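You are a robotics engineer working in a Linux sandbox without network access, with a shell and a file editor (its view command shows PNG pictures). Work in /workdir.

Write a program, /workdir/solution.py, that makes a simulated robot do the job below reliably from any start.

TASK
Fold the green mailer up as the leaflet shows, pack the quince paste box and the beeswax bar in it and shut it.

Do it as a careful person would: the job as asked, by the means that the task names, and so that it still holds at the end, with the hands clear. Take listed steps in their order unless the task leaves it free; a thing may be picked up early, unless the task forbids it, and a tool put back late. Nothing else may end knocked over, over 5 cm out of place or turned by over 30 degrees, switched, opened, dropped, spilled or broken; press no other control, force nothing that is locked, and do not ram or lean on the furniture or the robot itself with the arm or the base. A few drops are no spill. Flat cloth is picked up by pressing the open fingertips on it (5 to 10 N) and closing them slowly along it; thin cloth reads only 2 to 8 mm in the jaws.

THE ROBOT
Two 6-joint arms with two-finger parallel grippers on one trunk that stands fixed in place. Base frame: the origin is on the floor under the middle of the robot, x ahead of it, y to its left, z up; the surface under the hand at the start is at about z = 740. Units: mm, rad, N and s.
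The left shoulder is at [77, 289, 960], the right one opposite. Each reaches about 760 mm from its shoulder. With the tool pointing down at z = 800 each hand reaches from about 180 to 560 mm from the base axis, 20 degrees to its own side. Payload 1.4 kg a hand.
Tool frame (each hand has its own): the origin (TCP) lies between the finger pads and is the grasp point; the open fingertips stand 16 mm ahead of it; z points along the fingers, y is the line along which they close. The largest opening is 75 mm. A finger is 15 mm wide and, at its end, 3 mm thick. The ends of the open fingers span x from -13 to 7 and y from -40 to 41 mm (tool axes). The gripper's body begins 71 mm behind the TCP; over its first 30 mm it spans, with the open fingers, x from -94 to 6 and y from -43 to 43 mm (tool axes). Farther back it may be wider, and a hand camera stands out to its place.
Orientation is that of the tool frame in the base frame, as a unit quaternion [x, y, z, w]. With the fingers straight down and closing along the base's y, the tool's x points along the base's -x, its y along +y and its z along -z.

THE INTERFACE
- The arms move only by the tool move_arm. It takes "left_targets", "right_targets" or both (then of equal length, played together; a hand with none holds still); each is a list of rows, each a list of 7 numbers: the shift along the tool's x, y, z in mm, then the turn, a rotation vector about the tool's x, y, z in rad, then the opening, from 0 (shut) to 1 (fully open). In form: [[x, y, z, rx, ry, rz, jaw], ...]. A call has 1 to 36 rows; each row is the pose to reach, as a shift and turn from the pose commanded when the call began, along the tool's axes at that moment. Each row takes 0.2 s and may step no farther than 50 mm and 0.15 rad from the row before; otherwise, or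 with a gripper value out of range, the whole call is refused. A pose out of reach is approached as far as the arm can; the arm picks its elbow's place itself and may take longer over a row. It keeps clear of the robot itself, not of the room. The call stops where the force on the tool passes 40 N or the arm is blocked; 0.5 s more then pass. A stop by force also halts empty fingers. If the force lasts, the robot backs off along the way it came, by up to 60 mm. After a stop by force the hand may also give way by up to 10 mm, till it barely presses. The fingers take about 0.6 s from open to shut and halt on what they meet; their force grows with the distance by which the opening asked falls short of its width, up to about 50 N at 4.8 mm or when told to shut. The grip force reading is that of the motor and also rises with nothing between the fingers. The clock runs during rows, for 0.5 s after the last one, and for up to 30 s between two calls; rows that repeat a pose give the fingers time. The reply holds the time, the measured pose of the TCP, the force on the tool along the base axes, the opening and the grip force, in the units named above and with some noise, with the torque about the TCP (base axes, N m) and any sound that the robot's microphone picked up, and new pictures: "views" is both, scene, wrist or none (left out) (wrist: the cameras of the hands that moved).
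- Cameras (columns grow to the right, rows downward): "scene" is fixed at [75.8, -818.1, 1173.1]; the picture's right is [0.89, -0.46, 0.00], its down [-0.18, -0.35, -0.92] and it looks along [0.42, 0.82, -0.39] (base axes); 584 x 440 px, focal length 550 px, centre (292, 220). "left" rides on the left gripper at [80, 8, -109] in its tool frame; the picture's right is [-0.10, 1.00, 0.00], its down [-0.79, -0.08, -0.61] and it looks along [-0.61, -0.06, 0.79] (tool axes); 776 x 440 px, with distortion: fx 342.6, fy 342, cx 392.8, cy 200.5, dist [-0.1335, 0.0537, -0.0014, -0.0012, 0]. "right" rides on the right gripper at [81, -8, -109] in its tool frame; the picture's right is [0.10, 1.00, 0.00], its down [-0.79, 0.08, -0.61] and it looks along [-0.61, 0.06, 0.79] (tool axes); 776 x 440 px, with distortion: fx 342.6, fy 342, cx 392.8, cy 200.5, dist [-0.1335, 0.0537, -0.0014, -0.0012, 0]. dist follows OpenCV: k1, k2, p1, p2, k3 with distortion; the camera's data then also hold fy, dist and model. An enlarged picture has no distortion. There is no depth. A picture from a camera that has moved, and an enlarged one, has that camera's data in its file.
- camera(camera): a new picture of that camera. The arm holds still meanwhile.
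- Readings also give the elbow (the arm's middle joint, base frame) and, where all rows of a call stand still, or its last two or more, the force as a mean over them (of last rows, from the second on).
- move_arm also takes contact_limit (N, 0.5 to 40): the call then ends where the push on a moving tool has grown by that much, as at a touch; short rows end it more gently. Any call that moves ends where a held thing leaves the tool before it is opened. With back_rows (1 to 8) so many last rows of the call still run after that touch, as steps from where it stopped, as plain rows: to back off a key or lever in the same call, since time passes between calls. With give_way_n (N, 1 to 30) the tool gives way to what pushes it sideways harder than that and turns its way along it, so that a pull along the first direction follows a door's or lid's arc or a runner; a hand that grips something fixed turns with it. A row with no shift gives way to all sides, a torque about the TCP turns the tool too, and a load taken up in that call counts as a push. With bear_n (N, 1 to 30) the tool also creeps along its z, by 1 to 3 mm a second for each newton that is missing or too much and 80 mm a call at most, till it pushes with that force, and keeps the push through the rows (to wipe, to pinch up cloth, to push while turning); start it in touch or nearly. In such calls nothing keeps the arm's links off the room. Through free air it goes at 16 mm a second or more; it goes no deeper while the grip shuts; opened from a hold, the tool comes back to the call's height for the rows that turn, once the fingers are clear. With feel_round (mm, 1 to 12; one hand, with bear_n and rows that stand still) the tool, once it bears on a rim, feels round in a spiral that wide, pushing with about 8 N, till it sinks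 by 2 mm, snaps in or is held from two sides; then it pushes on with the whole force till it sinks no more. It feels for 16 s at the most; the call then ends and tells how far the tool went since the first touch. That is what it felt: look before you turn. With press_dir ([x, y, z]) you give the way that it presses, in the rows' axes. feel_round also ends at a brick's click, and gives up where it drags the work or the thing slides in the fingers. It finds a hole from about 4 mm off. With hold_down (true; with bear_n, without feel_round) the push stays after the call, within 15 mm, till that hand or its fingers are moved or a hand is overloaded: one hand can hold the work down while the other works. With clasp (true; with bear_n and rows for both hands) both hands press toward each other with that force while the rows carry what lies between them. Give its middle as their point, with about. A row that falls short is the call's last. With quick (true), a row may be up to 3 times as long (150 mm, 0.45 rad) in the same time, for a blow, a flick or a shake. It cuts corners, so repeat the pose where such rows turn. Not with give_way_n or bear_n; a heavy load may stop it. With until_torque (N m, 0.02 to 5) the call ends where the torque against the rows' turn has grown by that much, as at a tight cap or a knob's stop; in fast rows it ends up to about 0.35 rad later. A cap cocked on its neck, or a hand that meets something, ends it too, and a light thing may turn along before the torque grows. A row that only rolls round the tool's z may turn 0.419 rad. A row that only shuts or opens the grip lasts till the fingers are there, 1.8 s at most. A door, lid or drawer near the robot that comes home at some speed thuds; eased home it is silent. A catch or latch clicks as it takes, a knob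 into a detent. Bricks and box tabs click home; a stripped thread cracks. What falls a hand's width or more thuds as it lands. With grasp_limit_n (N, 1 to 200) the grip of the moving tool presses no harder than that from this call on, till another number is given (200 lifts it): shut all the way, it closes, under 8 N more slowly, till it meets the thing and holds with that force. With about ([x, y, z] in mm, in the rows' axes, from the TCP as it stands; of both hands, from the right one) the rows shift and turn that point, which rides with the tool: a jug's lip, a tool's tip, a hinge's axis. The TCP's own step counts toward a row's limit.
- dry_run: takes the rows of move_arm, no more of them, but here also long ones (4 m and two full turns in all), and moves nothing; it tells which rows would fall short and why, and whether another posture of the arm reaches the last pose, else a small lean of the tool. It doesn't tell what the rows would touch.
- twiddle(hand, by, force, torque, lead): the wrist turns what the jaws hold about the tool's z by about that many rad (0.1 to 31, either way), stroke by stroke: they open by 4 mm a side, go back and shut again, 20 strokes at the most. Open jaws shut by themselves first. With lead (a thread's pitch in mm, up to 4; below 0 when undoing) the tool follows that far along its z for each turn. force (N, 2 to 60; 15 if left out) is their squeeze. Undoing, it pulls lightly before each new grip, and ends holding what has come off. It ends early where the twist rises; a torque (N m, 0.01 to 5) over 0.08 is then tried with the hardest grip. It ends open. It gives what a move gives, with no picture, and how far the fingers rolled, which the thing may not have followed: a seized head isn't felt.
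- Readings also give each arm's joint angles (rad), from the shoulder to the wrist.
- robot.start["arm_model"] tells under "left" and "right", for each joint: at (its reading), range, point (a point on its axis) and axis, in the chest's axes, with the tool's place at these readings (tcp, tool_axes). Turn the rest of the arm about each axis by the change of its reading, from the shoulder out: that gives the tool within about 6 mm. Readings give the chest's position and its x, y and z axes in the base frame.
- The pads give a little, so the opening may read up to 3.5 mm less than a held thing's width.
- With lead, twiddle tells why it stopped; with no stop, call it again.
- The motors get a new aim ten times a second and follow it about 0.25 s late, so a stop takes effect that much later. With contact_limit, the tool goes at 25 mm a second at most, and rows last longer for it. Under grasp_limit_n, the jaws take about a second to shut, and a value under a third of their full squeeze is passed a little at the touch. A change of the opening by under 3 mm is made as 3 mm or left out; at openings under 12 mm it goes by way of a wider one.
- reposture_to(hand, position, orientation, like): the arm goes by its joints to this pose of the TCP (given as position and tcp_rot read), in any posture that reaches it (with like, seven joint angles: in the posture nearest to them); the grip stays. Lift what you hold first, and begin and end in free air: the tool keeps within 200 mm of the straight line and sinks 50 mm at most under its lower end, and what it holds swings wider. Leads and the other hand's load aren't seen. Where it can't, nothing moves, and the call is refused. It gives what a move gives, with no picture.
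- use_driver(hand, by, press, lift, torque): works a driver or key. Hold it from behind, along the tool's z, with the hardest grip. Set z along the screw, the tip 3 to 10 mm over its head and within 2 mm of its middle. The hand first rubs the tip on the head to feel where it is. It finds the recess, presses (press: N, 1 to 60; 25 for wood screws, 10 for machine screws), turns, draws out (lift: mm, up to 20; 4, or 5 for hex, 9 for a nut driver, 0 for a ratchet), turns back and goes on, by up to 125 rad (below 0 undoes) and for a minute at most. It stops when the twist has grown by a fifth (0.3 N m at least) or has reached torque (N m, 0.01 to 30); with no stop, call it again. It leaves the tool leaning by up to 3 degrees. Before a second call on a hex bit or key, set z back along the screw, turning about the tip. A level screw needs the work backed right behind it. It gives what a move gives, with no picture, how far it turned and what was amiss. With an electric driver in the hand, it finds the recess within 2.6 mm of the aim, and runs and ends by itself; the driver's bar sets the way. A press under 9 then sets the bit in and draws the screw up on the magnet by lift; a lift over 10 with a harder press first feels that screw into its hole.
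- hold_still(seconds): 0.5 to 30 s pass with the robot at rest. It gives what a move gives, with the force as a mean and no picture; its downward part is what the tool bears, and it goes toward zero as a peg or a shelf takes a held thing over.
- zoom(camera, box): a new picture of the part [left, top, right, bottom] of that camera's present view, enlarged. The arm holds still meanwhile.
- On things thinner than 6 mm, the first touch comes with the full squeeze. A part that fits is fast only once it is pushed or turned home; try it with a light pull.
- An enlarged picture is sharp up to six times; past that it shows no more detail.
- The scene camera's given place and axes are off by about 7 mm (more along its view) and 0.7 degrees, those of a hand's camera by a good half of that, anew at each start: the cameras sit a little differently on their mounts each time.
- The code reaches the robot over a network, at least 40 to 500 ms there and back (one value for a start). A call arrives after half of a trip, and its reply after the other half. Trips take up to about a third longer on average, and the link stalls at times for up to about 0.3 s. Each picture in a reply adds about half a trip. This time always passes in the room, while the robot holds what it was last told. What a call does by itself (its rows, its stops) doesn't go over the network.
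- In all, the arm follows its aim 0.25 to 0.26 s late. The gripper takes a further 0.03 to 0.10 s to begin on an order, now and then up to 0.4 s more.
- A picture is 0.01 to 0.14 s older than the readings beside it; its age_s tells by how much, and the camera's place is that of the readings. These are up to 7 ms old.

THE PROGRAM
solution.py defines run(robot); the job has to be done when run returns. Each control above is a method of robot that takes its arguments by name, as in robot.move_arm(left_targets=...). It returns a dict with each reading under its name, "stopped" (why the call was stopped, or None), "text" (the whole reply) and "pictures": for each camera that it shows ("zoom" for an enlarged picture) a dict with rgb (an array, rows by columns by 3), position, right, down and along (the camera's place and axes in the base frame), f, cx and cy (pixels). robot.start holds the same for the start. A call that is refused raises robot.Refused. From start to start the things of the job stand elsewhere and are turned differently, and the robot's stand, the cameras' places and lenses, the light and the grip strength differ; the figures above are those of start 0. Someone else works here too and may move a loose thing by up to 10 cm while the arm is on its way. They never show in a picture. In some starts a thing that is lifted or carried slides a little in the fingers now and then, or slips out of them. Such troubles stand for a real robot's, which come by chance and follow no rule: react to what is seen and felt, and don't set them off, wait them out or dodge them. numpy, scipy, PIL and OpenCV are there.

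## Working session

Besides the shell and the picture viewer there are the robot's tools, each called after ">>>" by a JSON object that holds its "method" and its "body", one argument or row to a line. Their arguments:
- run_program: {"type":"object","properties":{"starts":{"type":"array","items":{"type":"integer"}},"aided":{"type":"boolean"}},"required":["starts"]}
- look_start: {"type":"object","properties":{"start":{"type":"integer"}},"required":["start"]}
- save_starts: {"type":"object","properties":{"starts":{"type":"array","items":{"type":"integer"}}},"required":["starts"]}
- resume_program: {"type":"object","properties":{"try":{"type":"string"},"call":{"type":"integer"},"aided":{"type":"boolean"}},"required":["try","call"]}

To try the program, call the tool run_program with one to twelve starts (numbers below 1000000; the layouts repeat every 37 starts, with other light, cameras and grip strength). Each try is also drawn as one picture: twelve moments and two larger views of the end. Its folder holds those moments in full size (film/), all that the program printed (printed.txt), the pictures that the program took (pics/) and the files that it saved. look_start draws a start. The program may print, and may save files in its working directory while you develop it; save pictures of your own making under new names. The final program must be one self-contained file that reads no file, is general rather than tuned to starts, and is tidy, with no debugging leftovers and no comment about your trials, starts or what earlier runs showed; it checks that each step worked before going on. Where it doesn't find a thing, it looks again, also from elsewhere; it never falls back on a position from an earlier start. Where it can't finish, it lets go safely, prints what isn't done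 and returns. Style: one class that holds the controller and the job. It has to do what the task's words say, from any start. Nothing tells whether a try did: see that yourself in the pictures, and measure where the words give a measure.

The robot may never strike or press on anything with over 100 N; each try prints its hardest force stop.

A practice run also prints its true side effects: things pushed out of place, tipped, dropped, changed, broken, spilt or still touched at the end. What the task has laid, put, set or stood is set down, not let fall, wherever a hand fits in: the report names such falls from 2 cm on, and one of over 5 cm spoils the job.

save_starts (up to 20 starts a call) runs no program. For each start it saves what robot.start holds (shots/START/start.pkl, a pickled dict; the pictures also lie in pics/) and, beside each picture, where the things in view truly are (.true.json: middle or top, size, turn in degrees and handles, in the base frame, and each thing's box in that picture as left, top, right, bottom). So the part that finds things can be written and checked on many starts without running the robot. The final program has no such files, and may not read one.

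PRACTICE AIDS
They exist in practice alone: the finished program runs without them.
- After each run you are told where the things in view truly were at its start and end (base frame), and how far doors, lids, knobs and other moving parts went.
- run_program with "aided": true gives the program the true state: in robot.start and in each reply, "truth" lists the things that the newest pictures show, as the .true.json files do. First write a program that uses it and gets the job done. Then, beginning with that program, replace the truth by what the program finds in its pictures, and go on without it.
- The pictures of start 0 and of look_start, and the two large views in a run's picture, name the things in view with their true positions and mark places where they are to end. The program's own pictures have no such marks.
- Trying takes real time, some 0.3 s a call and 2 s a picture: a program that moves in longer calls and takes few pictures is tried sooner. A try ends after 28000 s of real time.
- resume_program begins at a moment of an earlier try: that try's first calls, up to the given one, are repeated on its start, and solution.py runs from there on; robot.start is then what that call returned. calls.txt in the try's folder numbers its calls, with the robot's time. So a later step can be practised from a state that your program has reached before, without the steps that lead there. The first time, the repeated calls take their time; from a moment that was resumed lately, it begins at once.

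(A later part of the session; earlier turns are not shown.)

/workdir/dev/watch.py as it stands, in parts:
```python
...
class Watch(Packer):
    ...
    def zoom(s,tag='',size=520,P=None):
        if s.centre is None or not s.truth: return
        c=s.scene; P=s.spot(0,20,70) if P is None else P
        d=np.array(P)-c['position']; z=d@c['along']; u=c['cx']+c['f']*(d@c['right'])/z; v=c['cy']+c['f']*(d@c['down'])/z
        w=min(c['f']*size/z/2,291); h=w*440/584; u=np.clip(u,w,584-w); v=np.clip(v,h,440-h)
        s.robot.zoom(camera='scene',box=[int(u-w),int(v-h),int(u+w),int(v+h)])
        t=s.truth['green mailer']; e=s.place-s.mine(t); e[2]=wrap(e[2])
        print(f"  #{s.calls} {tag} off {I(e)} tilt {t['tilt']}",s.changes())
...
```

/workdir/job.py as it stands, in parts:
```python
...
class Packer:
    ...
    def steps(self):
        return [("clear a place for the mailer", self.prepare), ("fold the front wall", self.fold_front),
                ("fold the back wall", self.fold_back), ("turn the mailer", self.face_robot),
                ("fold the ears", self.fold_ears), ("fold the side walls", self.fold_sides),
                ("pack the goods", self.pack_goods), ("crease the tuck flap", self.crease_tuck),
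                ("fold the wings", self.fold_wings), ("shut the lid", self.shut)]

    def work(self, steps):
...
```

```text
truly, at the start (base frame, mm): green mailer middle [452.0, -136.0, 741.0], turned -99.0 degrees; quince paste box middle [365.0, 231.0, 749.0], turned 100.0 degrees; green mailer inside top [456.0, -136.0, 743.0], turned -99.0 degrees; beeswax bar middle [655.0, -393.0, 749.0], turned -139.0 degrees; green mailer left front ear middle [383.0, -1.0, 741.0], turned to -0.0 degrees (shut 90.0, open 0.0); green mailer left inner wall middle [485.0, 64.0, 741.0], turned to 0.0 degrees (shut 90.0, open 0.0); green mailer left wall top middle [479.0, 29.0, 741.0], turned to 0.0 degrees (shut 90.0, open 0.0); green mailer left outer wall middle [473.0, -6.0, 741.0], turned to -0.0 degrees (shut 90.0, open 0.0); green mailer front wall middle [362.0, -121.0, 741.0], turned to 0.0 degrees (shut 90.0, open 0.0); green mailer right front ear middle [343.0, -241.0, 741.0], turned to -0.0 degrees (shut 90.0, open 0.0); green mailer right wall top middle [425.0, -300.0, 741.0], turned to 0.0 degrees (shut 90.0, open 0.0); green mailer right outer wall middle [431.0, -265.0, 741.0], turned to -0.0 degrees (shut 90.0, open 0.0); green mailer right inner wall middle [419.0, -335.0, 741.0], turned to 0.0 degrees (shut 90.0, open 0.0); green mailer left back ear middle [561.0, -30.0, 741.0], turned to 0.0 degrees (shut 90.0, open 0.0); green mailer right back ear middle [521.0, -270.0, 741.0], turned to 0.0 degrees (shut 90.0, open 0.0); green mailer back wall middle [542.0, -150.0, 741.0], turned to -0.0 degrees (shut 90.0, open 0.0)
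truly, at the end (base frame, mm): green mailer middle [425.0, 0.0, 741.0], turned -93.0 degrees; green mailer right wall top middle [420.0, -95.0, 806.0], turned to 93.5 degrees (shut 90.0, open 0.0); green mailer left wall top middle [430.0, 96.0, 806.0], turned to 93.7 degrees (shut 90.0, open 0.0); green mailer right outer wall middle [420.0, -98.0, 774.0], turned to 89.6 degrees (shut 90.0, open 0.0); green mailer left outer wall middle [430.0, 99.0, 774.0], turned to 89.6 degrees (shut 90.0, open 0.0); green mailer right inner wall middle [420.0, -91.0, 774.0], turned to 85.8 degrees (shut 90.0, open 0.0); green mailer left inner wall middle [430.0, 92.0, 774.0], turned to 85.6 degrees (shut 90.0, open 0.0); green mailer right lid wing middle [422.0, -84.0, 780.0], turned to 95.5 degrees (shut 90.0, open 0.0); green mailer left lid wing middle [431.0, 85.0, 780.0], turned to 94.7 degrees (shut 90.0, open 0.0); green mailer front wall middle [366.0, 4.0, 774.0], turned to 89.5 degrees (shut 90.0, open 0.0); green mailer tuck flap middle [369.0, 3.0, 773.0], turned to 88.1 degrees (shut 90.0, open 0.0); green mailer lid middle [426.0, 0.0, 804.0], turned to 91.5 degrees (shut 90.0, open 0.0); green mailer back wall middle [484.0, -3.0, 774.0], turned to 90.8 degrees (shut 90.0, open 0.0)
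truly, parts that move: green mailer left front ear turns from 90 (shut) to 0 (open) degrees: -0 at the start, -28.2 to 159.2 on the way, 89.5 at the end; green mailer left inner wall turns from 90 (shut) to 0 (open) degrees: 0 at the start, 0 to 112.2 on the way, 85.6 at the end; green mailer left wall top turns from 90 (shut) to 0 (open) degrees: 0 at the start, -0.3 to 99.2 on the way, 93.7 at the end; green mailer left outer wall turns from 90 (shut) to 0 (open) degrees: -0 at the start, -0 to 90.5 on the way, 89.6 at the end; green mailer front wall turns from 90 (shut) to 0 (open) degrees: 0 at the start, 0 to 148.5 on the way, 89.5 at the end; green mailer right front ear turns from 90 (shut) to 0 (open) degrees: -0 at the start, -28.2 to 157.2 on the way, 89.5 at the end; green mailer right wall top turns from 90 (shut) to 0 (open) degrees: 0 at the start, -1.6 to 99.3 on the way, 93.5 at the end; green mailer right outer wall turns from 90 (shut) to 0 (open) degrees: -0 at the start, -0 to 90.5 on the way, 89.6 at the end
The mailer is folded, packed and shut.

start 36: the program ran to its end; ended at 934 s after 612 calls; force stops 1, the hardest at 40 N; side effects: none; picture: runs/087_start36/film.png
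truly, at the start (base frame, mm): green mailer middle [460.0, 86.0, 741.0], turned -71.0 degrees; quince paste box middle [546.0, 409.0, 749.0], turned 42.0 degrees; green mailer inside top [464.0, 87.0, 743.0], turned -71.0 degrees; beeswax bar middle [473.0, -302.0, 749.0], turned -75.0 degrees; green mailer right front ear middle [414.0, -58.0, 741.0], turned to -0.0 degrees (shut 90.0, open 0.0); green mailer front wall middle [374.0, 56.0, 741.0], turned to 0.0 degrees (shut 90.0, open 0.0); green mailer right outer wall middle [502.0, -38.0, 741.0], turned to -0.0 degrees (shut 90.0, open 0.0); green mailer right wall top middle [514.0, -72.0, 741.0], turned to 0.0 degrees (shut 90.0, open 0.0); green mailer right inner wall middle [525.0, -105.0, 741.0], turned to 0.0 degrees (shut 90.0, open 0.0); green mailer left front ear middle [335.0, 171.0, 741.0], turned to -0.0 degrees (shut 90.0, open 0.0); green mailer right back ear middle [585.0, 0.0, 741.0], turned to 0.0 degrees (shut 90.0, open 0.0); green mailer left inner wall middle [395.0, 277.0, 741.0], turned to 0.0 degrees (shut 90.0, open 0.0); green mailer back wall middle [547.0, 115.0, 741.0], turned to -0.0 degrees (shut 90.0, open 0.0); green mailer left wall top middle [406.0, 244.0, 741.0], turned to 0.0 degrees (shut 90.0, open 0.0); green mailer left outer wall middle [418.0, 210.0, 741.0], turned to -0.0 degrees (shut 90.0, open 0.0); green mailer right lid wing middle [668.0, 40.0, 741.0], turned to 0.0 degrees (shut 90.0, open 0.0)
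truly, at the end (base frame, mm): green mailer middle [423.0, 2.0, 741.0], turned -89.0 degrees; green mailer right wall top middle [424.0, -93.0, 806.0], turned to 93.6 degrees (shut 90.0, open 0.0); green mailer left wall top middle [422.0, 97.0, 806.0], turned to 92.2 degrees (shut 90.0, open 0.0); green mailer right outer wall middle [424.0, -96.0, 774.0], turned to 89.6 degrees (shut 90.0, open 0.0); green mailer right inner wall middle [424.0, -89.0, 774.0], turned to 85.7 degrees (shut 90.0, open 0.0); green mailer left outer wall middle [422.0, 101.0, 774.0], turned to 89.6 degrees (shut 90.0, open 0.0); green mailer right lid wing middle [425.0, -83.0, 780.0], turned to 95.6 degrees (shut 90.0, open 0.0); green mailer left inner wall middle [422.0, 93.0, 774.0], turned to 87.2 degrees (shut 90.0, open 0.0); green mailer left lid wing middle [423.0, 87.0, 780.0], turned to 93.9 degrees (shut 90.0, open 0.0); green mailer front wall middle [364.0, 2.0, 774.0], turned to 89.4 degrees (shut 90.0, open 0.0); green mailer lid middle [424.0, 2.0, 804.0], turned to 91.5 degrees (shut 90.0, open 0.0); green mailer tuck flap middle [367.0, 2.0, 773.0], turned to 88.1 degrees (shut 90.0, open 0.0); green mailer back wall middle [482.0, 3.0, 774.0], turned to 90.8 degrees (shut 90.0, open 0.0)
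truly, parts that move: green mailer right front ear turns from 90 (shut) to 0 (open) degrees: -0 at the start, -33.7 to 157.1 on the way, 89.5 at the end; green mailer front wall turns from 90 (shut) to 0 (open) degrees: 0 at the start, 0 to 149.7 on the way, 89.4 at the end; green mailer right outer wall turns from 90 (shut) to 0 (open) degrees: -0 at the start, -0 to 90.5 on the way, 89.6 at the end; green mailer right wall top turns from 90 (shut) to 0 (open) degrees: 0 at the start, 0 to 99.5 on the way, 93.6 at the end; green mailer right inner wall turns from 90 (shut) to 0 (open) degrees: 0 at the start, -0.1 to 103.4 on the way, 85.7 at the end; green mailer left front ear turns from 90 (shut) to 0 (open) degrees: -0 at the start, -33.7 to 155.6 on the way, 89.5 at the end; green mailer right back ear turns from 90 (shut) to 0 (open) degrees: 0 at the start, -43.1 to 154.7 on the way, 89.5 at the end; green mailer left inner wall turns from 90 (shut) to 0 (open) degrees: 0 at the start, -0.1 to 109.3 on the way, 87.2 at the end
The mailer is folded, packed and shut.

start 104: the program ran to its end; ended at 962 s after 607 calls; force stops 2, the hardest at 40 N; side effects: none; picture: runs/087_start104/film.png
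truly, at the start (base frame, mm): green mailer middle [435.0, -60.0, 741.0], turned 150.0 degrees; quince paste box middle [500.0, 375.0, 749.0], turned 54.0 degrees; green mailer inside top [433.0, -63.0, 743.0], turned 150.0 degrees; beeswax bar middle [447.0, -418.0, 749.0], turned -154.0 degrees; green mailer right lid wing middle [249.0, -163.0, 741.0], turned to 0.0 degrees (shut 90.0, open 0.0); green mailer right back ear middle [285.0, -78.0, 741.0], turned to 0.0 degrees (shut 90.0, open 0.0); green mailer back wall middle [390.0, -139.0, 741.0], turned to -0.0 degrees (shut 90.0, open 0.0); green mailer lid middle [345.0, -217.0, 741.0], turned to -0.0 degrees (shut 90.0, open 0.0); green mailer right outer wall middle [321.0, 5.0, 741.0], turned to -0.0 degrees (shut 90.0, open 0.0); green mailer tuck flap middle [303.0, -292.0, 741.0], turned to -0.0 degrees (shut 90.0, open 0.0); green mailer right wall top middle [290.0, 23.0, 741.0], turned to -0.0 degrees (shut 90.0, open 0.0); green mailer right inner wall middle [259.0, 40.0, 741.0], turned to -0.0 degrees (shut 90.0, open 0.0); green mailer left lid wing middle [442.0, -273.0, 741.0], turned to 0.0 degrees (shut 90.0, open 0.0); green mailer left back ear middle [496.0, -198.0, 741.0], turned to 0.0 degrees (shut 90.0, open 0.0); green mailer right front ear middle [374.0, 79.0, 741.0], turned to -0.0 degrees (shut 90.0, open 0.0); green mailer front wall middle [480.0, 20.0, 741.0], turned to 0.0 degrees (shut 90.0, open 0.0)
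truly, at the end (base frame, mm): green mailer middle [430.0, -6.0, 741.0], turned -92.0 degrees; green mailer right wall top middle [426.0, -102.0, 806.0], turned to 93.8 degrees (shut 90.0, open 0.0); green mailer right outer wall middle [426.0, -105.0, 774.0], turned to 89.6 degrees (shut 90.0, open 0.0); green mailer right inner wall middle [426.0, -98.0, 774.0], turned to 85.6 degrees (shut 90.0, open 0.0); green mailer right lid wing middle [428.0, -91.0, 780.0], turned to 95.7 degrees (shut 90.0, open 0.0); green mailer left wall top middle [434.0, 89.0, 806.0], turned to 91.0 degrees (shut 90.0, open 0.0); green mailer left outer wall middle [434.0, 92.0, 774.0], turned to 89.6 degrees (shut 90.0, open 0.0); green mailer left inner wall middle [434.0, 85.0, 774.0], turned to 88.4 degrees (shut 90.0, open 0.0); green mailer left lid wing middle [435.0, 78.0, 780.0], turned to 95.3 degrees (shut 90.0, open 0.0); green mailer lid middle [431.0, -7.0, 804.0], turned to 91.5 degrees (shut 90.0, open 0.0); green mailer front wall middle [371.0, -4.0, 774.0], turned to 89.4 degrees (shut 90.0, open 0.0); green mailer tuck flap middle [374.0, -4.0, 773.0], turned to 88.1 degrees (shut 90.0, open 0.0); green mailer back wall middle [488.0, -9.0, 774.0], turned to 90.8 degrees (shut 90.0, open 0.0)
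truly, parts that move: green mailer right lid wing turns from 90 (shut) to 0 (open) degrees: 0 at the start, -1.5 to 172 on the way, 95.7 at the end; green mailer right back ear turns from 90 (shut) to 0 (open) degrees: 0 at the start, -27.8 to 158.2 on the way, 89.5 at the end; green mailer back wall turns from 90 (shut) to 0 (open) degrees: -0 at the start, -0.1 to 147.9 on the way, 90.8 at the end; green mailer lid turns from 90 (shut) to 0 (open) degrees: -0 at the start, -32.2 to 91.5 on the way, 91.5 at the end; green mailer right outer wall turns from 90 (shut) to 0 (open) degrees: -0 at the start, -0 to 90.5 on the way, 89.6 at the end; green mailer tuck flap turns from 90 (shut) to 0 (open) degrees: -0 at the start, -1.1 to 122.4 on the way, 88.1 at the end; green mailer right wall top turns from 90 (shut) to 0 (open) degrees: -0 at the start, -0.1 to 98.9 on the way, 93.8 at the end; green mailer right inner wall turns from 90 (shut) to 0 (open) degrees: -0 at the start, -0.1 to 107.6 on the way, 85.6 at the end
The mailer is folded, packed and shut.

start 113: the program ran to its end; ended at 1175 s after 616 calls; force stops 2, the hardest at 40 N; side effects: none; picture: runs/087_start113/film.png
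truly, at the start (base frame, mm): green mailer middle [373.0, -18.0, 741.0], turned -157.0 degrees; quince paste box middle [354.0, 252.0, 749.0], turned -157.0 degrees; green mailer inside top [374.0, -22.0, 743.0], turned -157.0 degrees; beeswax bar middle [339.0, -413.0, 749.0], turned -126.0 degrees; green mailer front wall middle [337.0, 66.0, 741.0], turned to 0.0 degrees (shut 90.0, open 0.0); green mailer right lid wing middle [342.0, -229.0, 741.0], turned to 0.0 degrees (shut 90.0, open 0.0); green mailer right back ear middle [296.0, -148.0, 741.0], turned to 0.0 degrees (shut 90.0, open 0.0); green mailer lid middle [444.0, -185.0, 741.0], turned to -0.0 degrees (shut 90.0, open 0.0); green mailer back wall middle [409.0, -102.0, 741.0], turned to -0.0 degrees (shut 90.0, open 0.0); green mailer left front ear middle [449.0, 113.0, 741.0], turned to -0.0 degrees (shut 90.0, open 0.0); green mailer right front ear middle [226.0, 18.0, 741.0], turned to -0.0 degrees (shut 90.0, open 0.0); green mailer tuck flap middle [478.0, -264.0, 741.0], turned to -0.0 degrees (shut 90.0, open 0.0); green mailer right outer wall middle [252.0, -69.0, 741.0], turned to -0.0 degrees (shut 90.0, open 0.0); green mailer left outer wall middle [493.0, 34.0, 741.0], turned to -0.0 degrees (shut 90.0, open 0.0); green mailer right wall top middle [219.0, -83.0, 741.0], turned to -0.0 degrees (shut 90.0, open 0.0); green mailer right inner wall middle [187.0, -97.0, 741.0], turned to -0.0 degrees (shut 90.0, open 0.0)
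truly, at the end (base frame, mm): green mailer middle [423.0, -7.0, 741.0], turned -95.0 degrees; green mailer right wall top middle [414.0, -102.0, 806.0], turned to 93.3 degrees (shut 90.0, open 0.0); green mailer left wall top middle [431.0, 88.0, 806.0], turned to 92.0 degrees (shut 90.0, open 0.0); green mailer right outer wall middle [413.0, -105.0, 774.0], turned to 89.6 degrees (shut 90.0, open 0.0); green mailer left outer wall middle [432.0, 91.0, 774.0], turned to 89.6 degrees (shut 90.0, open 0.0); green mailer right inner wall middle [414.0, -98.0, 774.0], turned to 86.1 degrees (shut 90.0, open 0.0); green mailer left inner wall middle [431.0, 84.0, 774.0], turned to 87.3 degrees (shut 90.0, open 0.0); green mailer right lid wing middle [416.0, -90.0, 780.0], turned to 98.0 degrees (shut 90.0, open 0.0); green mailer left lid wing middle [431.0, 77.0, 780.0], turned to 96.3 degrees (shut 90.0, open 0.0); green mailer front wall middle [363.0, -1.0, 774.0], turned to 89.4 degrees (shut 90.0, open 0.0); green mailer tuck flap middle [367.0, -2.0, 773.0], turned to 88.1 degrees (shut 90.0, open 0.0); green mailer lid middle [423.0, -7.0, 804.0], turned to 91.5 degrees (shut 90.0, open 0.0); green mailer back wall middle [481.0, -12.0, 774.0], turned to 90.8 degrees (shut 90.0, open 0.0)
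truly, parts that move: green mailer front wall turns from 90 (shut) to 0 (open) degrees: 0 at the start, 0 to 151.5 on the way, 89.4 at the end; green mailer right lid wing turns from 90 (shut) to 0 (open) degrees: 0 at the start, -1.5 to 172 on the way, 98 at the end; green mailer right back ear turns from 90 (shut) to 0 (open) degrees: 0 at the start, -31.4 to 160.1 on the way, 89.5 at the end; green mailer lid turns from 90 (shut) to 0 (open) degrees: -0 at the start, -34.6 to 91.5 on the way, 91.5 at the end; green mailer back wall turns from 90 (shut) to 0 (open) degrees: -0 at the start, -0.2 to 148.9 on the way, 90.8 at the end; green mailer left front ear turns from 90 (shut) to 0 (open) degrees: -0 at the start, -41.2 to 158.4 on the way, 89.5 at the end; green mailer right front ear turns from 90 (shut) to 0 (open) degrees: -0 at the start, -41.2 to 155.8 on the way, 89.5 at the end; green mailer tuck flap turns from 90 (shut) to 0 (open) degrees: -0 at the start, -1 to 115.2 on the way, 88.1 at the end
The mailer is folded, packed and shut.

start 120: the program ran to its end; ended at 1086 s after 600 calls; force stops 0; side effects: none; picture: runs/087_start120/film.png
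truly, at the start (base frame, mm): green mailer middle [497.0, -8.0, 741.0], turned 131.0 degrees; quince paste box middle [462.0, 294.0, 749.0], turned -64.0 degrees; green mailer inside top [494.0, -10.0, 743.0], turned 131.0 degrees; beeswax bar middle [449.0, -372.0, 749.0], turned 138.0 degrees; green mailer tuck flap middle [294.0, -182.0, 741.0], turned to -0.0 degrees (shut 90.0, open 0.0); green mailer lid middle [359.0, -126.0, 741.0], turned to -0.0 degrees (shut 90.0, open 0.0); green mailer right lid wing middle [286.0, -42.0, 741.0], turned to 0.0 degrees (shut 90.0, open 0.0); green mailer back wall middle [427.0, -67.0, 741.0], turned to -0.0 degrees (shut 90.0, open 0.0); green mailer left lid wing middle [431.0, -211.0, 741.0], turned to 0.0 degrees (shut 90.0, open 0.0); green mailer right back ear middle [349.0, 26.0, 741.0], turned to 0.0 degrees (shut 90.0, open 0.0); green mailer left back ear middle [507.0, -159.0, 741.0], turned to 0.0 degrees (shut 90.0, open 0.0); green mailer right inner wall middle [365.0, 146.0, 741.0], turned to 0.0 degrees (shut 90.0, open 0.0); green mailer right wall top middle [388.0, 119.0, 741.0], turned to 0.0 degrees (shut 90.0, open 0.0); green mailer right outer wall middle [412.0, 92.0, 741.0], turned to -0.0 degrees (shut 90.0, open 0.0); green mailer left outer wall middle [582.0, -107.0, 741.0], turned to -0.0 degrees (shut 90.0, open 0.0); green mailer left wall top middle [605.0, -135.0, 741.0], turned to 0.0 degrees (shut 90.0, open 0.0)
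truly, at the end (base frame, mm): green mailer middle [419.0, -6.0, 741.0], turned -87.0 degrees; green mailer right wall top middle [423.0, -101.0, 806.0], turned to 93.4 degrees (shut 90.0, open 0.0); green mailer right outer wall middle [423.0, -105.0, 774.0], turned to 89.6 degrees (shut 90.0, open 0.0); green mailer left wall top middle [415.0, 89.0, 806.0], turned to 93.7 degrees (shut 90.0, open 0.0); green mailer right inner wall middle [423.0, -97.0, 774.0], turned to 86.0 degrees (shut 90.0, open 0.0); green mailer right lid wing middle [424.0, -90.0, 780.0], turned to 96.4 degrees (shut 90.0, open 0.0); green mailer left outer wall middle [414.0, 92.0, 774.0], turned to 89.6 degrees (shut 90.0, open 0.0); green mailer left inner wall middle [415.0, 85.0, 774.0], turned to 85.7 degrees (shut 90.0, open 0.0); green mailer left lid wing middle [416.0, 78.0, 780.0], turned to 95.7 degrees (shut 90.0, open 0.0); green mailer front wall middle [359.0, -9.0, 774.0], turned to 89.4 degrees (shut 90.0, open 0.0); green mailer tuck flap middle [363.0, -9.0, 773.0], turned to 88.1 degrees (shut 90.0, open 0.0); green mailer lid middle [419.0, -6.0, 804.0], turned to 91.5 degrees (shut 90.0, open 0.0); green mailer back wall middle [477.0, -4.0, 774.0], turned to 90.8 degrees (shut 90.0, open 0.0)
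truly, parts that move: green mailer tuck flap turns from 90 (shut) to 0 (open) degrees: -0 at the start, -0.4 to 109.8 on the way, 88.1 at the end; green mailer lid turns from 90 (shut) to 0 (open) degrees: -0 at the start, -26.8 to 91.5 on the way, 91.5 at the end; green mailer right lid wing turns from 90 (shut) to 0 (open) degrees: 0 at the start, -1.5 to 172 on the way, 96.4 at the end; green mailer back wall turns from 90 (shut) to 0 (open) degrees: -0 at the start, -0 to 148.5 on the way, 90.8 at the end; green mailer left lid wing turns from 90 (shut) to 0 (open) degrees: 0 at the start, -1.5 to 172 on the way, 95.7 at the end; green mailer right back ear turns from 90 (shut) to 0 (open) degrees: 0 at the start, -29.6 to 155.6 on the way, 89.5 at the end; green mailer left back ear turns from 90 (shut) to 0 (open) degrees: 0 at the start, -29.6 to 154 on the way, 89.5 at the end; green mailer right inner wall turns from 90 (shut) to 0 (open) degrees: 0 at the start, -0.1 to 110.3 on the way, 86 at the end
The mailer is folded, packed and shut.

start 125: the program ran to its end; ended at 884 s after 600 calls; force stops 0; side effects: none; picture: runs/087_start125/film.png
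truly, at the start (base frame, mm): green mailer middle [435.0, -82.0, 741.0], turned -52.0 degrees; quince paste box middle [517.0, 210.0, 749.0], turned 74.0 degrees; green mailer inside top [438.0, -79.0, 743.0], turned -52.0 degrees; beeswax bar middle [383.0, -374.0, 749.0], turned 174.0 degrees; green mailer front wall middle [363.0, -138.0, 741.0], turned to 0.0 degrees (shut 90.0, open 0.0); green mailer right front ear middle [439.0, -233.0, 741.0], turned to -0.0 degrees (shut 90.0, open 0.0); green mailer left front ear middle [290.0, -42.0, 741.0], turned to -0.0 degrees (shut 90.0, open 0.0); green mailer right outer wall middle [516.0, -185.0, 741.0], turned to -0.0 degrees (shut 90.0, open 0.0); green mailer right wall top middle [538.0, -214.0, 741.0], turned to 0.0 degrees (shut 90.0, open 0.0); green mailer right inner wall middle [559.0, -241.0, 741.0], turned to 0.0 degrees (shut 90.0, open 0.0); green mailer left outer wall middle [355.0, 22.0, 741.0], turned to -0.0 degrees (shut 90.0, open 0.0); green mailer back wall middle [508.0, -26.0, 741.0], turned to -0.0 degrees (shut 90.0, open 0.0); green mailer left wall top middle [333.0, 50.0, 741.0], turned to 0.0 degrees (shut 90.0, open 0.0); green mailer right back ear middle [581.0, -122.0, 741.0], turned to 0.0 degrees (shut 90.0, open 0.0); green mailer left inner wall middle [311.0, 78.0, 741.0], turned to 0.0 degrees (shut 90.0, open 0.0); green mailer left back ear middle [432.0, 69.0, 741.0], turned to 0.0 degrees (shut 90.0, open 0.0)
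truly, at the end (base frame, mm): green mailer middle [429.0, 13.0, 741.0], turned -90.0 degrees; green mailer left wall top middle [429.0, 109.0, 806.0], turned to 92.4 degrees (shut 90.0, open 0.0); green mailer left outer wall middle [429.0, 112.0, 774.0], turned to 89.6 degrees (shut 90.0, open 0.0); green mailer left inner wall middle [429.0, 105.0, 774.0], turned to 87.0 degrees (shut 90.0, open 0.0); green mailer left lid wing middle [430.0, 99.0, 780.0], turned to 93.5 degrees (shut 90.0, open 0.0); green mailer right wall top middle [430.0, -82.0, 806.0], turned to 93.3 degrees (shut 90.0, open 0.0); green mailer right outer wall middle [430.0, -85.0, 774.0], turned to 89.6 degrees (shut 90.0, open 0.0); green mailer right inner wall middle [430.0, -78.0, 774.0], turned to 86.1 degrees (shut 90.0, open 0.0); green mailer right lid wing middle [431.0, -71.0, 780.0], turned to 95.3 degrees (shut 90.0, open 0.0); green mailer front wall middle [370.0, 13.0, 774.0], turned to 89.4 degrees (shut 90.0, open 0.0); green mailer lid middle [430.0, 13.0, 804.0], turned to 91.5 degrees (shut 90.0, open 0.0); green mailer tuck flap middle [373.0, 13.0, 773.0], turned to 88.1 degrees (shut 90.0, open 0.0); green mailer back wall middle [488.0, 14.0, 774.0], turned to 90.8 degrees (shut 90.0, open 0.0)
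truly, parts that move: green mailer front wall turns from 90 (shut) to 0 (open) degrees: 0 at the start, 0 to 150.6 on the way, 89.4 at the end; green mailer right front ear turns from 90 (shut) to 0 (open) degrees: -0 at the start, -37.8 to 156.3 on the way, 89.5 at the end; green mailer left front ear turns from 90 (shut) to 0 (open) degrees: -0 at the start, -37.8 to 158.7 on the way, 89.5 at the end; green mailer right outer wall turns from 90 (shut) to 0 (open) degrees: -0 at the start, -0 to 90.4 on the way, 89.6 at the end; green mailer right wall top turns from 90 (shut) to 0 (open) degrees: 0 at the start, -1.6 to 99 on the way, 93.3 at the end; green mailer right inner wall turns from 90 (shut) to 0 (open) degrees: 0 at the start, -0.1 to 112.2 on the way, 86.1 at the end; green mailer left outer wall turns from 90 (shut) to 0 (open) degrees: -0 at the start, -0 to 90.5 on the way, 89.6 at the end; green mailer back wall turns from 90 (shut) to 0 (open) degrees: -0 at the start, -0.1 to 144.5 on the way, 90.8 at the end
The mailer is folded, packed and shut.

start 130: the program ran to its end; ended at 921 s after 627 calls; force stops 1, the hardest at 40 N; side effects: none; picture: runs/087_start130/film.png
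truly, at the start (base frame, mm): green mailer middle [299.0, -20.0, 741.0], turned -65.0 degrees; quince paste box middle [366.0, 311.0, 749.0], turned 95.0 degrees; green mailer inside top [303.0, -18.0, 743.0], turned -65.0 degrees; beeswax bar middle [454.0, -371.0, 749.0], turned 31.0 degrees; green mailer left back ear middle [331.0, 128.0, 741.0], turned to 0.0 degrees (shut 90.0, open 0.0); green mailer left outer wall middle [245.0, 99.0, 741.0], turned to -0.0 degrees (shut 90.0, open 0.0); green mailer left wall top middle [230.0, 132.0, 741.0], turned to 0.0 degrees (shut 90.0, open 0.0); green mailer back wall middle [382.0, 18.0, 741.0], turned to -0.0 degrees (shut 90.0, open 0.0); green mailer left lid wing middle [419.0, 157.0, 741.0], turned to 0.0 degrees (shut 90.0, open 0.0); green mailer left inner wall middle [215.0, 164.0, 741.0], turned to 0.0 degrees (shut 90.0, open 0.0); green mailer lid middle [464.0, 55.0, 741.0], turned to -0.0 degrees (shut 90.0, open 0.0); green mailer front wall middle [216.0, -58.0, 741.0], turned to 0.0 degrees (shut 90.0, open 0.0); green mailer tuck flap middle [543.0, 91.0, 741.0], turned to -0.0 degrees (shut 90.0, open 0.0); green mailer right back ear middle [431.0, -93.0, 741.0], turned to 0.0 degrees (shut 90.0, open 0.0); green mailer right lid wing middle [511.0, -46.0, 741.0], turned to 0.0 degrees (shut 90.0, open 0.0); green mailer right outer wall middle [353.0, -139.0, 741.0], turned to -0.0 degrees (shut 90.0, open 0.0)
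truly, at the end (base frame, mm): green mailer middle [406.0, -3.0, 741.0], turned -91.0 degrees; green mailer right wall top middle [405.0, -98.0, 806.0], turned to 93.0 degrees (shut 90.0, open 0.0); green mailer left wall top middle [407.0, 92.0, 806.0], turned to 92.9 degrees (shut 90.0, open 0.0); green mailer right outer wall middle [405.0, -102.0, 774.0], turned to 89.6 degrees (shut 90.0, open 0.0); green mailer right inner wall middle [405.0, -94.0, 774.0], turned to 86.3 degrees (shut 90.0, open 0.0); green mailer left outer wall middle [407.0, 96.0, 774.0], turned to 89.6 degrees (shut 90.0, open 0.0); green mailer right lid wing middle [406.0, -88.0, 780.0], turned to 95.1 degrees (shut 90.0, open 0.0); green mailer left inner wall middle [407.0, 88.0, 774.0], turned to 86.5 degrees (shut 90.0, open 0.0); green mailer left lid wing middle [408.0, 82.0, 780.0], turned to 94.4 degrees (shut 90.0, open 0.0); green mailer lid middle [407.0, -3.0, 804.0], turned to 91.5 degrees (shut 90.0, open 0.0); green mailer front wall middle [347.0, -2.0, 774.0], turned to 89.6 degrees (shut 90.0, open 0.0); green mailer tuck flap middle [350.0, -2.0, 773.0], turned to 88.1 degrees (shut 90.0, open 0.0); green mailer back wall middle [464.0, -4.0, 774.0], turned to 90.8 degrees (shut 90.0, open 0.0)
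truly, parts that move: green mailer left back ear turns from 90 (shut) to 0 (open) degrees: 0 at the start, -28.5 to 151.4 on the way, 89.5 at the end; green mailer left outer wall turns from 90 (shut) to 0 (open) degrees: -0 at the start, -0 to 90.5 on the way, 89.6 at the end; green mailer left wall top turns from 90 (shut) to 0 (open) degrees: 0 at the start, -0.7 to 99 on the way, 92.9 at the end; green mailer back wall turns from 90 (shut) to 0 (open) degrees: -0 at the start, -0.1 to 148.3 on the way, 90.8 at the end; green mailer left lid wing turns from 90 (shut) to 0 (open) degrees: 0 at the start, -1.6 to 172 on the way, 94.4 at the end; green mailer left inner wall turns from 90 (shut) to 0 (open) degrees: 0 at the start, -0.1 to 112 on the way, 86.5 at the end; green mailer lid turns from 90 (shut) to 0 (open) degrees: -0 at the start, -33.8 to 91.5 on the way, 91.5 at the end; green mailer front wall turns from 90 (shut) to 0 (open) degrees: 0 at the start, 0 to 151.1 on the way, 89.6 at the end
The mailer is folded, packed and shut.

start 134: the program ran to its end; ended at 998 s after 647 calls; force stops 1, the hardest at 40 N; side effects: none; picture: runs/087_start134/film.png
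truly, at the start (base frame, mm): green mailer middle [347.0, -90.0, 741.0], turned -98.0 degrees; quince paste box middle [537.0, 117.0, 749.0], turned 142.0 degrees; green mailer inside top [351.0, -91.0, 743.0], turned -98.0 degrees; beeswax bar middle [524.0, -438.0, 749.0], turned 153.0 degrees; green mailer right inner wall middle [317.0, -290.0, 741.0], turned to 0.0 degrees (shut 90.0, open 0.0); green mailer left inner wall middle [376.0, 110.0, 741.0], turned to 0.0 degrees (shut 90.0, open 0.0); green mailer right wall top middle [322.0, -255.0, 741.0], turned to 0.0 degrees (shut 90.0, open 0.0); green mailer right outer wall middle [327.0, -220.0, 741.0], turned to -0.0 degrees (shut 90.0, open 0.0); green mailer right front ear middle [240.0, -197.0, 741.0], turned to -0.0 degrees (shut 90.0, open 0.0); green mailer left wall top middle [371.0, 75.0, 741.0], turned to 0.0 degrees (shut 90.0, open 0.0)
truly, at the end (base frame, mm): green mailer middle [415.0, -5.0, 741.0], turned -89.0 degrees; green mailer right wall top middle [416.0, -100.0, 806.0], turned to 93.2 degrees (shut 90.0, open 0.0); green mailer right outer wall middle [416.0, -103.0, 774.0], turned to 89.6 degrees (shut 90.0, open 0.0); green mailer left wall top middle [413.0, 90.0, 806.0], turned to 92.1 degrees (shut 90.0, open 0.0); green mailer right inner wall middle [416.0, -96.0, 774.0], turned to 86.2 degrees (shut 90.0, open 0.0); green mailer right lid wing middle [417.0, -90.0, 780.0], turned to 95.3 degrees (shut 90.0, open 0.0); green mailer left outer wall middle [413.0, 94.0, 774.0], turned to 89.6 degrees (shut 90.0, open 0.0); green mailer left inner wall middle [413.0, 87.0, 774.0], turned to 87.3 degrees (shut 90.0, open 0.0); green mailer left lid wing middle [414.0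, 80.0, 780.0], turned to 94.9 degrees (shut 90.0, open 0.0); green mailer front wall middle [355.0, -6.0, 774.0], turned to 89.4 degrees (shut 90.0, open 0.0); green mailer lid middle [415.0, -5.0, 804.0], turned to 91.5 degrees (shut 90.0, open 0.0); green mailer tuck flap middle [358.0, -6.0, 773.0], turned to 88.1 degrees (shut 90.0, open 0.0); green mailer back wall middle [473.0, -4.0, 774.0], turned to 90.8 degrees (shut 90.0, open 0.0)
truly, parts that move: green mailer right inner wall turns from 90 (shut) to 0 (open) degrees: 0 at the start, -0.1 to 112.4 on the way, 86.2 at the end; green mailer left inner wall turns from 90 (shut) to 0 (open) degrees: 0 at the start, 0 to 111.3 on the way, 87.3 at the end; green mailer right wall top turns from 90 (shut) to 0 (open) degrees: 0 at the start, -0.1 to 99.3 on the way, 93.2 at the end; green mailer right outer wall turns from 90 (shut) to 0 (open) degrees: -0 at the start, -0 to 90.5 on the way, 89.6 at the end; green mailer right front ear turns from 90 (shut) to 0 (open) degrees: -0 at the start, -28.9 to 154 on the way, 89.5 at the end; green mailer left wall top turns from 90 (shut) to 0 (open) degrees: 0 at the start, -0.8 to 99.4 on the way, 92.1 at the end; green mailer front wall turns from 90 (shut) to 0 (open) degrees: 0 at the start, 0 to 148.6 on the way, 89.4 at the end; green mailer left front ear turns from 90 (shut) to 0 (open) degrees: -0 at the start, -28.9 to 155.8 on the way, 89.5 at the end
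The mailer is folded, packed and shut.

start 138: the program ran to its end; ended at 909 s after 613 calls; force stops 1, the hardest at 40 N; side effects: none; picture: runs/087_start138/film.png
truly, at the start (base frame, mm): green mailer middle [394.0, 27.0, 741.0], turned -96.0 degrees; quince paste box middle [481.0, 328.0, 749.0], turned 121.0 degrees; green mailer inside top [398.0, 26.0, 743.0], turned -96.0 degrees; beeswax bar middle [504.0, -317.0, 749.0], turned 33.0 degrees; green mailer right front ear middle [292.0, -85.0, 741.0], turned to -0.0 degrees (shut 90.0, open 0.0); green mailer right outer wall middle [381.0, -104.0, 741.0], turned to -0.0 degrees (shut 90.0, open 0.0); green mailer right wall top middle [377.0, -139.0, 741.0], turned to 0.0 degrees (shut 90.0, open 0.0); green mailer right inner wall middle [373.0, -174.0, 741.0], turned to 0.0 degrees (shut 90.0, open 0.0); green mailer front wall middle [303.0, 36.0, 741.0], turned to 0.0 degrees (shut 90.0, open 0.0); green mailer right back ear middle [471.0, -103.0, 741.0], turned to 0.0 degrees (shut 90.0, open 0.0); green mailer back wall middle [485.0, 17.0, 741.0], turned to -0.0 degrees (shut 90.0, open 0.0); green mailer right lid wing middle [564.0, -102.0, 741.0], turned to 0.0 degrees (shut 90.0, open 0.0); green mailer left front ear middle [316.0, 156.0, 741.0], turned to -0.0 degrees (shut 90.0, open 0.0); green mailer lid middle [574.0, 8.0, 741.0], turned to -0.0 degrees (shut 90.0, open 0.0); green mailer left outer wall middle [407.0, 157.0, 741.0], turned to -0.0 degrees (shut 90.0, open 0.0); green mailer left back ear middle [496.0, 138.0, 741.0], turned to 0.0 degrees (shut 90.0, open 0.0)
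truly, at the end (base frame, mm): green mailer middle [433.0, 5.0, 741.0], turned -86.0 degrees; green mailer right wall top middle [440.0, -90.0, 806.0], turned to 93.3 degrees (shut 90.0, open 0.0); green mailer left wall top middle [427.0, 100.0, 806.0], turned to 92.1 degrees (shut 90.0, open 0.0); green mailer right outer wall middle [440.0, -93.0, 774.0], turned to 89.6 degrees (shut 90.0, open 0.0); green mailer left outer wall middle [427.0, 104.0, 774.0], turned to 89.6 degrees (shut 90.0, open 0.0); green mailer right inner wall middle [439.0, -86.0, 774.0], turned to 86.1 degrees (shut 90.0, open 0.0); green mailer right lid wing middle [440.0, -79.0, 780.0], turned to 95.4 degrees (shut 90.0, open 0.0); green mailer left inner wall middle [427.0, 96.0, 774.0], turned to 87.3 degrees (shut 90.0, open 0.0); green mailer left lid wing middle [429.0, 90.0, 780.0], turned to 94.4 degrees (shut 90.0, open 0.0); green mailer front wall middle [374.0, 1.0, 774.0], turned to 89.4 degrees (shut 90.0, open 0.0); green mailer tuck flap middle [377.0, 2.0, 773.0], turned to 88.1 degrees (shut 90.0, open 0.0); green mailer lid middle [434.0, 5.0, 804.0], turned to 91.5 degrees (shut 90.0, open 0.0); green mailer back wall middle [492.0, 9.0, 774.0], turned to 90.8 degrees (shut 90.0, open 0.0)
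truly, parts that move: green mailer right front ear turns from 90 (shut) to 0 (open) degrees: -0 at the start, -27.8 to 157.3 on the way, 89.5 at the end; green mailer right outer wall turns from 90 (shut) to 0 (open) degrees: -0 at the start, -0 to 90.4 on the way, 89.6 at the end; green mailer right wall top turns from 90 (shut) to 0 (open) degrees: 0 at the start, -0.4 to 99.5 on the way, 93.3 at the end; green mailer right inner wall turns from 90 (shut) to 0 (open) degrees: 0 at the start, -0.1 to 111 on the way, 86.1 at the end; green mailer front wall turns from 90 (shut) to 0 (open) degrees: 0 at the start, 0 to 148.4 on the way, 89.4 at the end; green mailer right back ear turns from 90 (shut) to 0 (open) degrees: 0 at the start, -24.4 to 154 on the way, 89.5 at the end; green mailer back wall turns from 90 (shut) to 0 (open) degrees: -0 at the start, -0.1 to 146.5 on the way, 90.8 at the end; green mailer right lid wing turns from 90 (shut) to 0 (open) degrees: 0 at the start, -1.6 to 172 on the way, 95.4 at the end
The mailer is folded, packed and shut.
```

```bash
cd /workdir && ls runs/087_start32 && head -c 1500 runs/087_start32/calls.txt && cat dev/replay.py | head -60; cat dev/sol_watch.py
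```

```text
calls.txt
film
film.png
pics
printed.txt
solution.py
1 3.5 s move_arm
2 4.3 s move_arm
3 4.5 s camera
4 4.7 s camera
5 7.3 s move_arm
6 8.2 s move_arm
7 8.3 s camera
8 8.5 s camera
9 11.4 s move_arm
10 12.2 s move_arm
11 12.3 s camera
12 12.6 s camera
13 15.2 s move_arm
14 16.0 s move_arm
15 16.1 s camera
16 16.4 s camera
17 25.3 s move_arm
18 25.4 s camera
19 27.3 s move_arm
20 28.3 s move_arm
21 31.0 s move_arm
22 31.8 s move_arm
23 33.3 s move_arm
24 36.3 s move_arm
25 37.7 s move_arm
26 39.0 s move_arm
27 43.8 s move_arm
28 43.9 s camera
29 45.3 s move_arm
30 46.3 s move_arm
31 49.4 s move_arm
32 50.2 s move_arm
33 52.1 s move_arm
34 55.1 s move_arm
35 56.0 s move_arm
36 57.2 s move_arm
37 60.8 s move_arm
38 61.6 s move_arm
39 61.8 s camera
40 62.0 s camera
41 65.7 s move_arm
42 66.6 s move_arm
43 68.2 s move_arm
44 71.8 s move_arm
45 73.0 s move_arm
46 75.7 s move_arm
47 76.5 s move_arm
48 76.7 s camera
49 76.9 s camera
50 80.8 s move_arm
51 81.8 s move_arm
52 83.5 s move_arm
53 85.0 s move_arm
54 86.2 s move_arm
55 89.0 s move_arm
56 89.8 s move_arm
57 90.0 s camera
58 90.2 s camera
59 93.2 s move_arm
60 94.1 s move_arm
61 94.2 s camera
62 94.5 s camera
63 96.9 s move_arm
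64 97.7 s move_arm
65 97.8 s camera
66 98.1 s camera
67 100.9 s move_arm
68 101.7 s move_arm
69 101.9 s camera
70 102.1 s camera
71 104.7 s move_arm
72 105.5 s move_arm
73 105.7 s camera
74 105.9 s camera
75 113.0 s move_arm
76 113.1 s camera
77 113.3 s camera
78 116.2 s move_arm
79 117.0 s move_arm
80 118.7 s move_arm
81 119.9 s move_arm
82 121.2 s move"""Rebuild views of a plain run from its pics folder."""
import sys,json,glob,pickle,os,numpy as np,cv2
sys.path.insert(0,'/workdir')
import job
from job import *
from PIL import Image
np.set_printoptions(precision=1,suppress=True,linewidth=170)
def load(p):
    d=json.load(open(p[:-4]+'.json')); d['rgb']=np.array(Image.open(p).convert('RGB'))
    if 'dist' in d: d['dist']=np.array(d['dist'])
    return sight(d)
class Rep:
    def __init__(s,run,start):
        s.dir=f'/workdir/runs/{run}/pics'; st=pickle.load(open(f'/workdir/shots/{start}/start.pkl','rb'))
        class R: pass
        R.start=st; s.j=Packer(R); s.rel={}
        for h in HANDS:
            v=sight(st['pictures'][h]); p,r=s.j.reading(h); s.rel[h]=((v['position']-p)@r, r.T@v['axes'])
        s.files=sorted(f for f in glob.glob(s.dir+'/*.png') if not os.path.basename(f).startswith('000'))
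        f=f'/workdir/runs/{run}/cal.pkl'
        if os.path.exists(f): s.j.flaws,s.j.mount,pl=pickle.load(open(f,'rb')); s.j.put(pl)
        else:
            sh=[]
            for a,b in zip(s.files[0:8:2],s.files[1:8:2]): sh+=s.snaps([a,b],75)
            print('calib',s.j.fit_arms(sh)); pickle.dump((s.j.flaws,s.j.mount,s.j.place),open(f,'wb'))
    def snaps(s,files,jaws):
        vs=[]
        for f in files:
            if not isinstance(f,str): f=glob.glob(f'{s.dir}/{f:03d}_*.png')[0]
            h='left' if 'left' in os.path.basename(f) else 'right'; v=load(f); r=v['axes']@s.rel[h][1].T
            vs.append(dict(v,hand=h,tool=(v['position']-r@s.rel[h][0],r)))
        jaws=[jaws]*len(vs) if np.isscalar(jaws) else jaws
        for v in vs: v['grippers']=[(w['hand'],w['tool'],j) for w,j in zip(vs,jaws)]
        return vs
    def views(s,files,jaws): return [s.j.true_view(s.j.masked(v)) for v in s.snaps(files,jaws)]
def overlay(views,fits,out='/workdir/pics/m.png'):
    ims=[]
    for v in views:
        im=v['rgb'].copy(); im[np.isnan(v['green'])]//=2
        for (pl,an),c in zip(fits,((255,255,0),(255,0,255),(0,255,255))):
            for x,y in project(v,carried(folded(pl,an),PANEL,BORDER+Z*1.5)):
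                if np.isfinite(x): cv2.circle(im,(int(x),int(y)),1,c,-1)
        ims.append(im)
    Image.fromarray(np.hstack(ims)).save(out)
BOX={'front':90,'back':90,'lid':-4,'tuck':0,**{(k,s):a for s in(1,-1) for k,a in(('front ear',88),('back ear',88),('outer',90),('rim',93),('inner',86))}}
import sys
sys.path.insert(0,'/workdir/dev')
from watch import *
def run(robot):
    go(robot)
```

View /workdir/runs/087_start32/film.png

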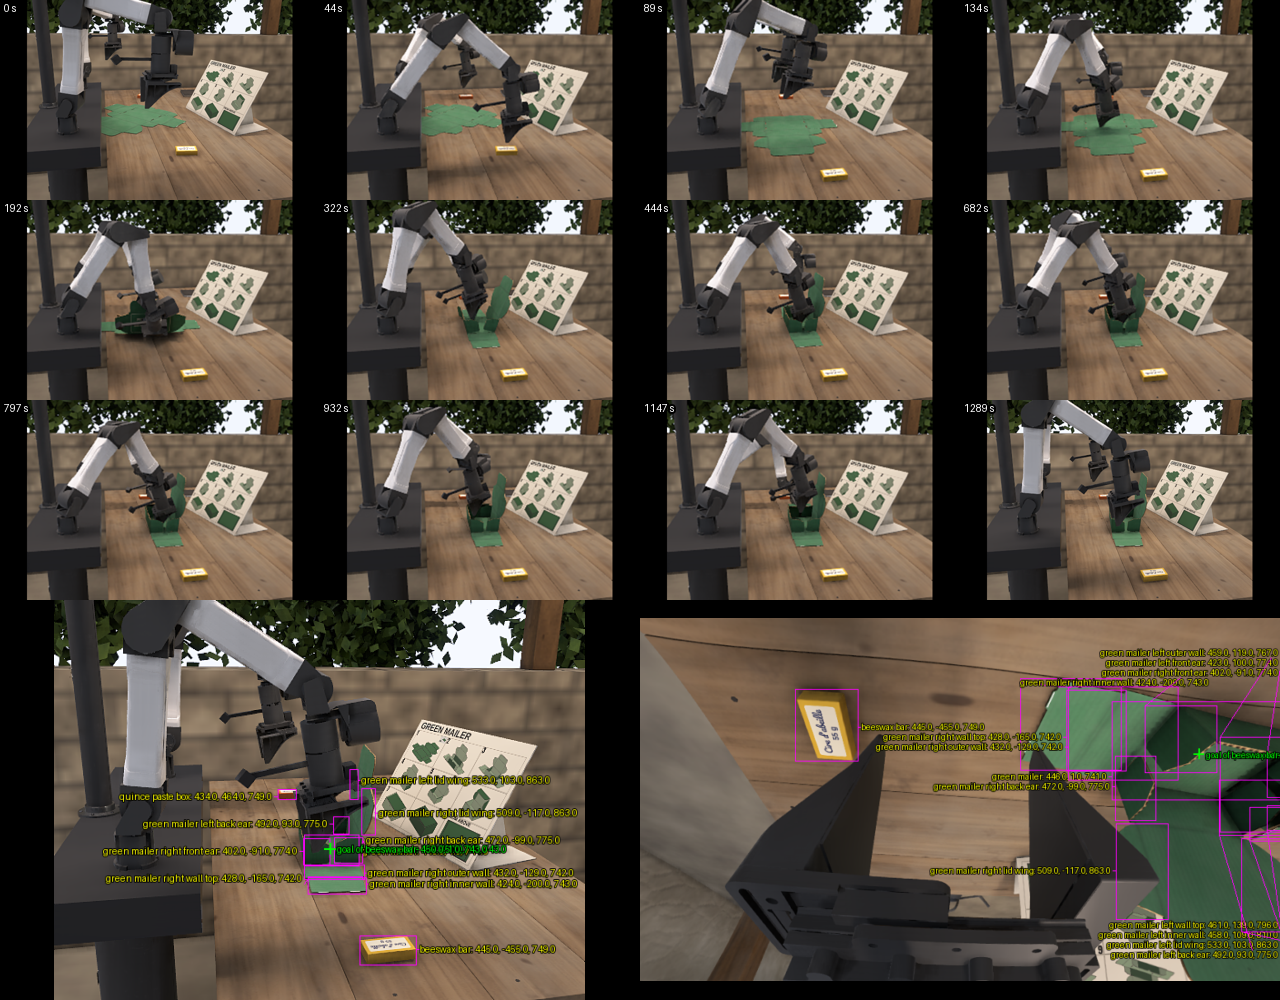

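```bash
cd /workdir && cat > solution.py <<'E'
import sys
sys.path.insert(0,'/workdir/dev')
from watch import *
class W(Watch):
    tries=0
    def crease_rim(s,*a):
        r=super().crease_rim(*a); s.zoom('creased'); return r
    def leave_ridge(s,*a):
        s.zoom('on ridge'); return super().leave_ridge(*a)
    def wait(s,t):
        super().wait(t)
        if t==3: s.zoom('pushed')
    def roll_side(s,*a):
        s.tries+=1
        if s.tries>7: raise RuntimeError('enough')
        return super().roll_side(*a)
def run(robot):
    j=W(robot); j.work(j.steps()[:6]); j.zoom('end')
E
ls runs/087_start32/pics | head -150 | grep png | tr '\n' ' '; echo; ls runs/087_start34/pics | grep png | tr '\n' ' '
```

```text
000_left.png 000_right.png 000_scene.png 003_left.png 004_right.png 008_left.png 009_right.png 012_left.png 014_right.png 017_left.png 018_right.png 021_left.png 034_right.png 048_left.png 049_right.png 059_left.png 060_right.png 071_left.png 072_right.png 076_left.png 077_right.png 080_left.png 081_right.png 085_left.png 086_right.png 089_left.png 090_right.png 093_left.png 094_right.png 110_left.png 129_right.png 139_right.png 167_right.png 168_left.png 170_left.png 171_right.png 175_right.png 176_left.png 191_left.png 192_right.png 195_right.png 196_left.png 226_right.png 243_left.png 244_right.png 274_left.png 290_left.png 291_right.png 315_left.png 323_left.png 356_left.png 380_left.png 403_left.png 426_left.png 430_left.png 431_right.png 433_left.png 434_right.png 474_left.png 497_left.png 520_left.png 543_left.png 547_left.png 548_right.png 550_left.png 551_right.png 590_left.png 613_left.png 636_left.png 658_left.png 663_left.png 664_right.png 666_left.png 667_right.png 706_left.png 
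000_left.png 000_right.png 000_scene.png 003_left.png 004_right.png 008_left.png 009_right.png 013_left.png 014_right.png 018_left.png 019_right.png 022_left.png 035_right.png 049_left.png 050_right.png 061_left.png 062_right.png 073_left.png 074_right.png 084_left.png 085_right.png 087_right.png 089_left.png 1007_right.png 1011_left.png 1012_right.png 105_right.png 124_left.png 134_left.png 162_left.png 163_right.png 165_right.png 166_left.png 170_left.png 171_right.png 186_left.png 187_right.png 190_right.png 191_left.png 222_right.png 238_left.png 239_right.png 269_left.png 286_left.png 287_right.png 310_left.png 318_left.png 352_left.png 375_left.png 400_left.png 401_right.png 404_right.png 405_left.png 418_right.png 452_right.png 475_right.png 498_right.png 520_right.png 525_left.png 526_right.png 528_right.png 529_left.png 568_right.png 591_right.png 614_right.png 636_right.png 641_left.png 642_right.png 644_right.png 645_left.png 648_left.png 649_right.png 652_right.png 653_left.png 667_left.png 668_right.png 670_right.png 671_left.png 710_right.png 733_right.png 756_right.png 778_right.png 782_left.png 783_right.png 785_right.png 786_left.png 825_right.png 848_right.png 870_right.png 893_right.png 897_left.png 898_right.png 900_right.png 901_left.png 940_right.png 962_right.png 985_right.png 
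```

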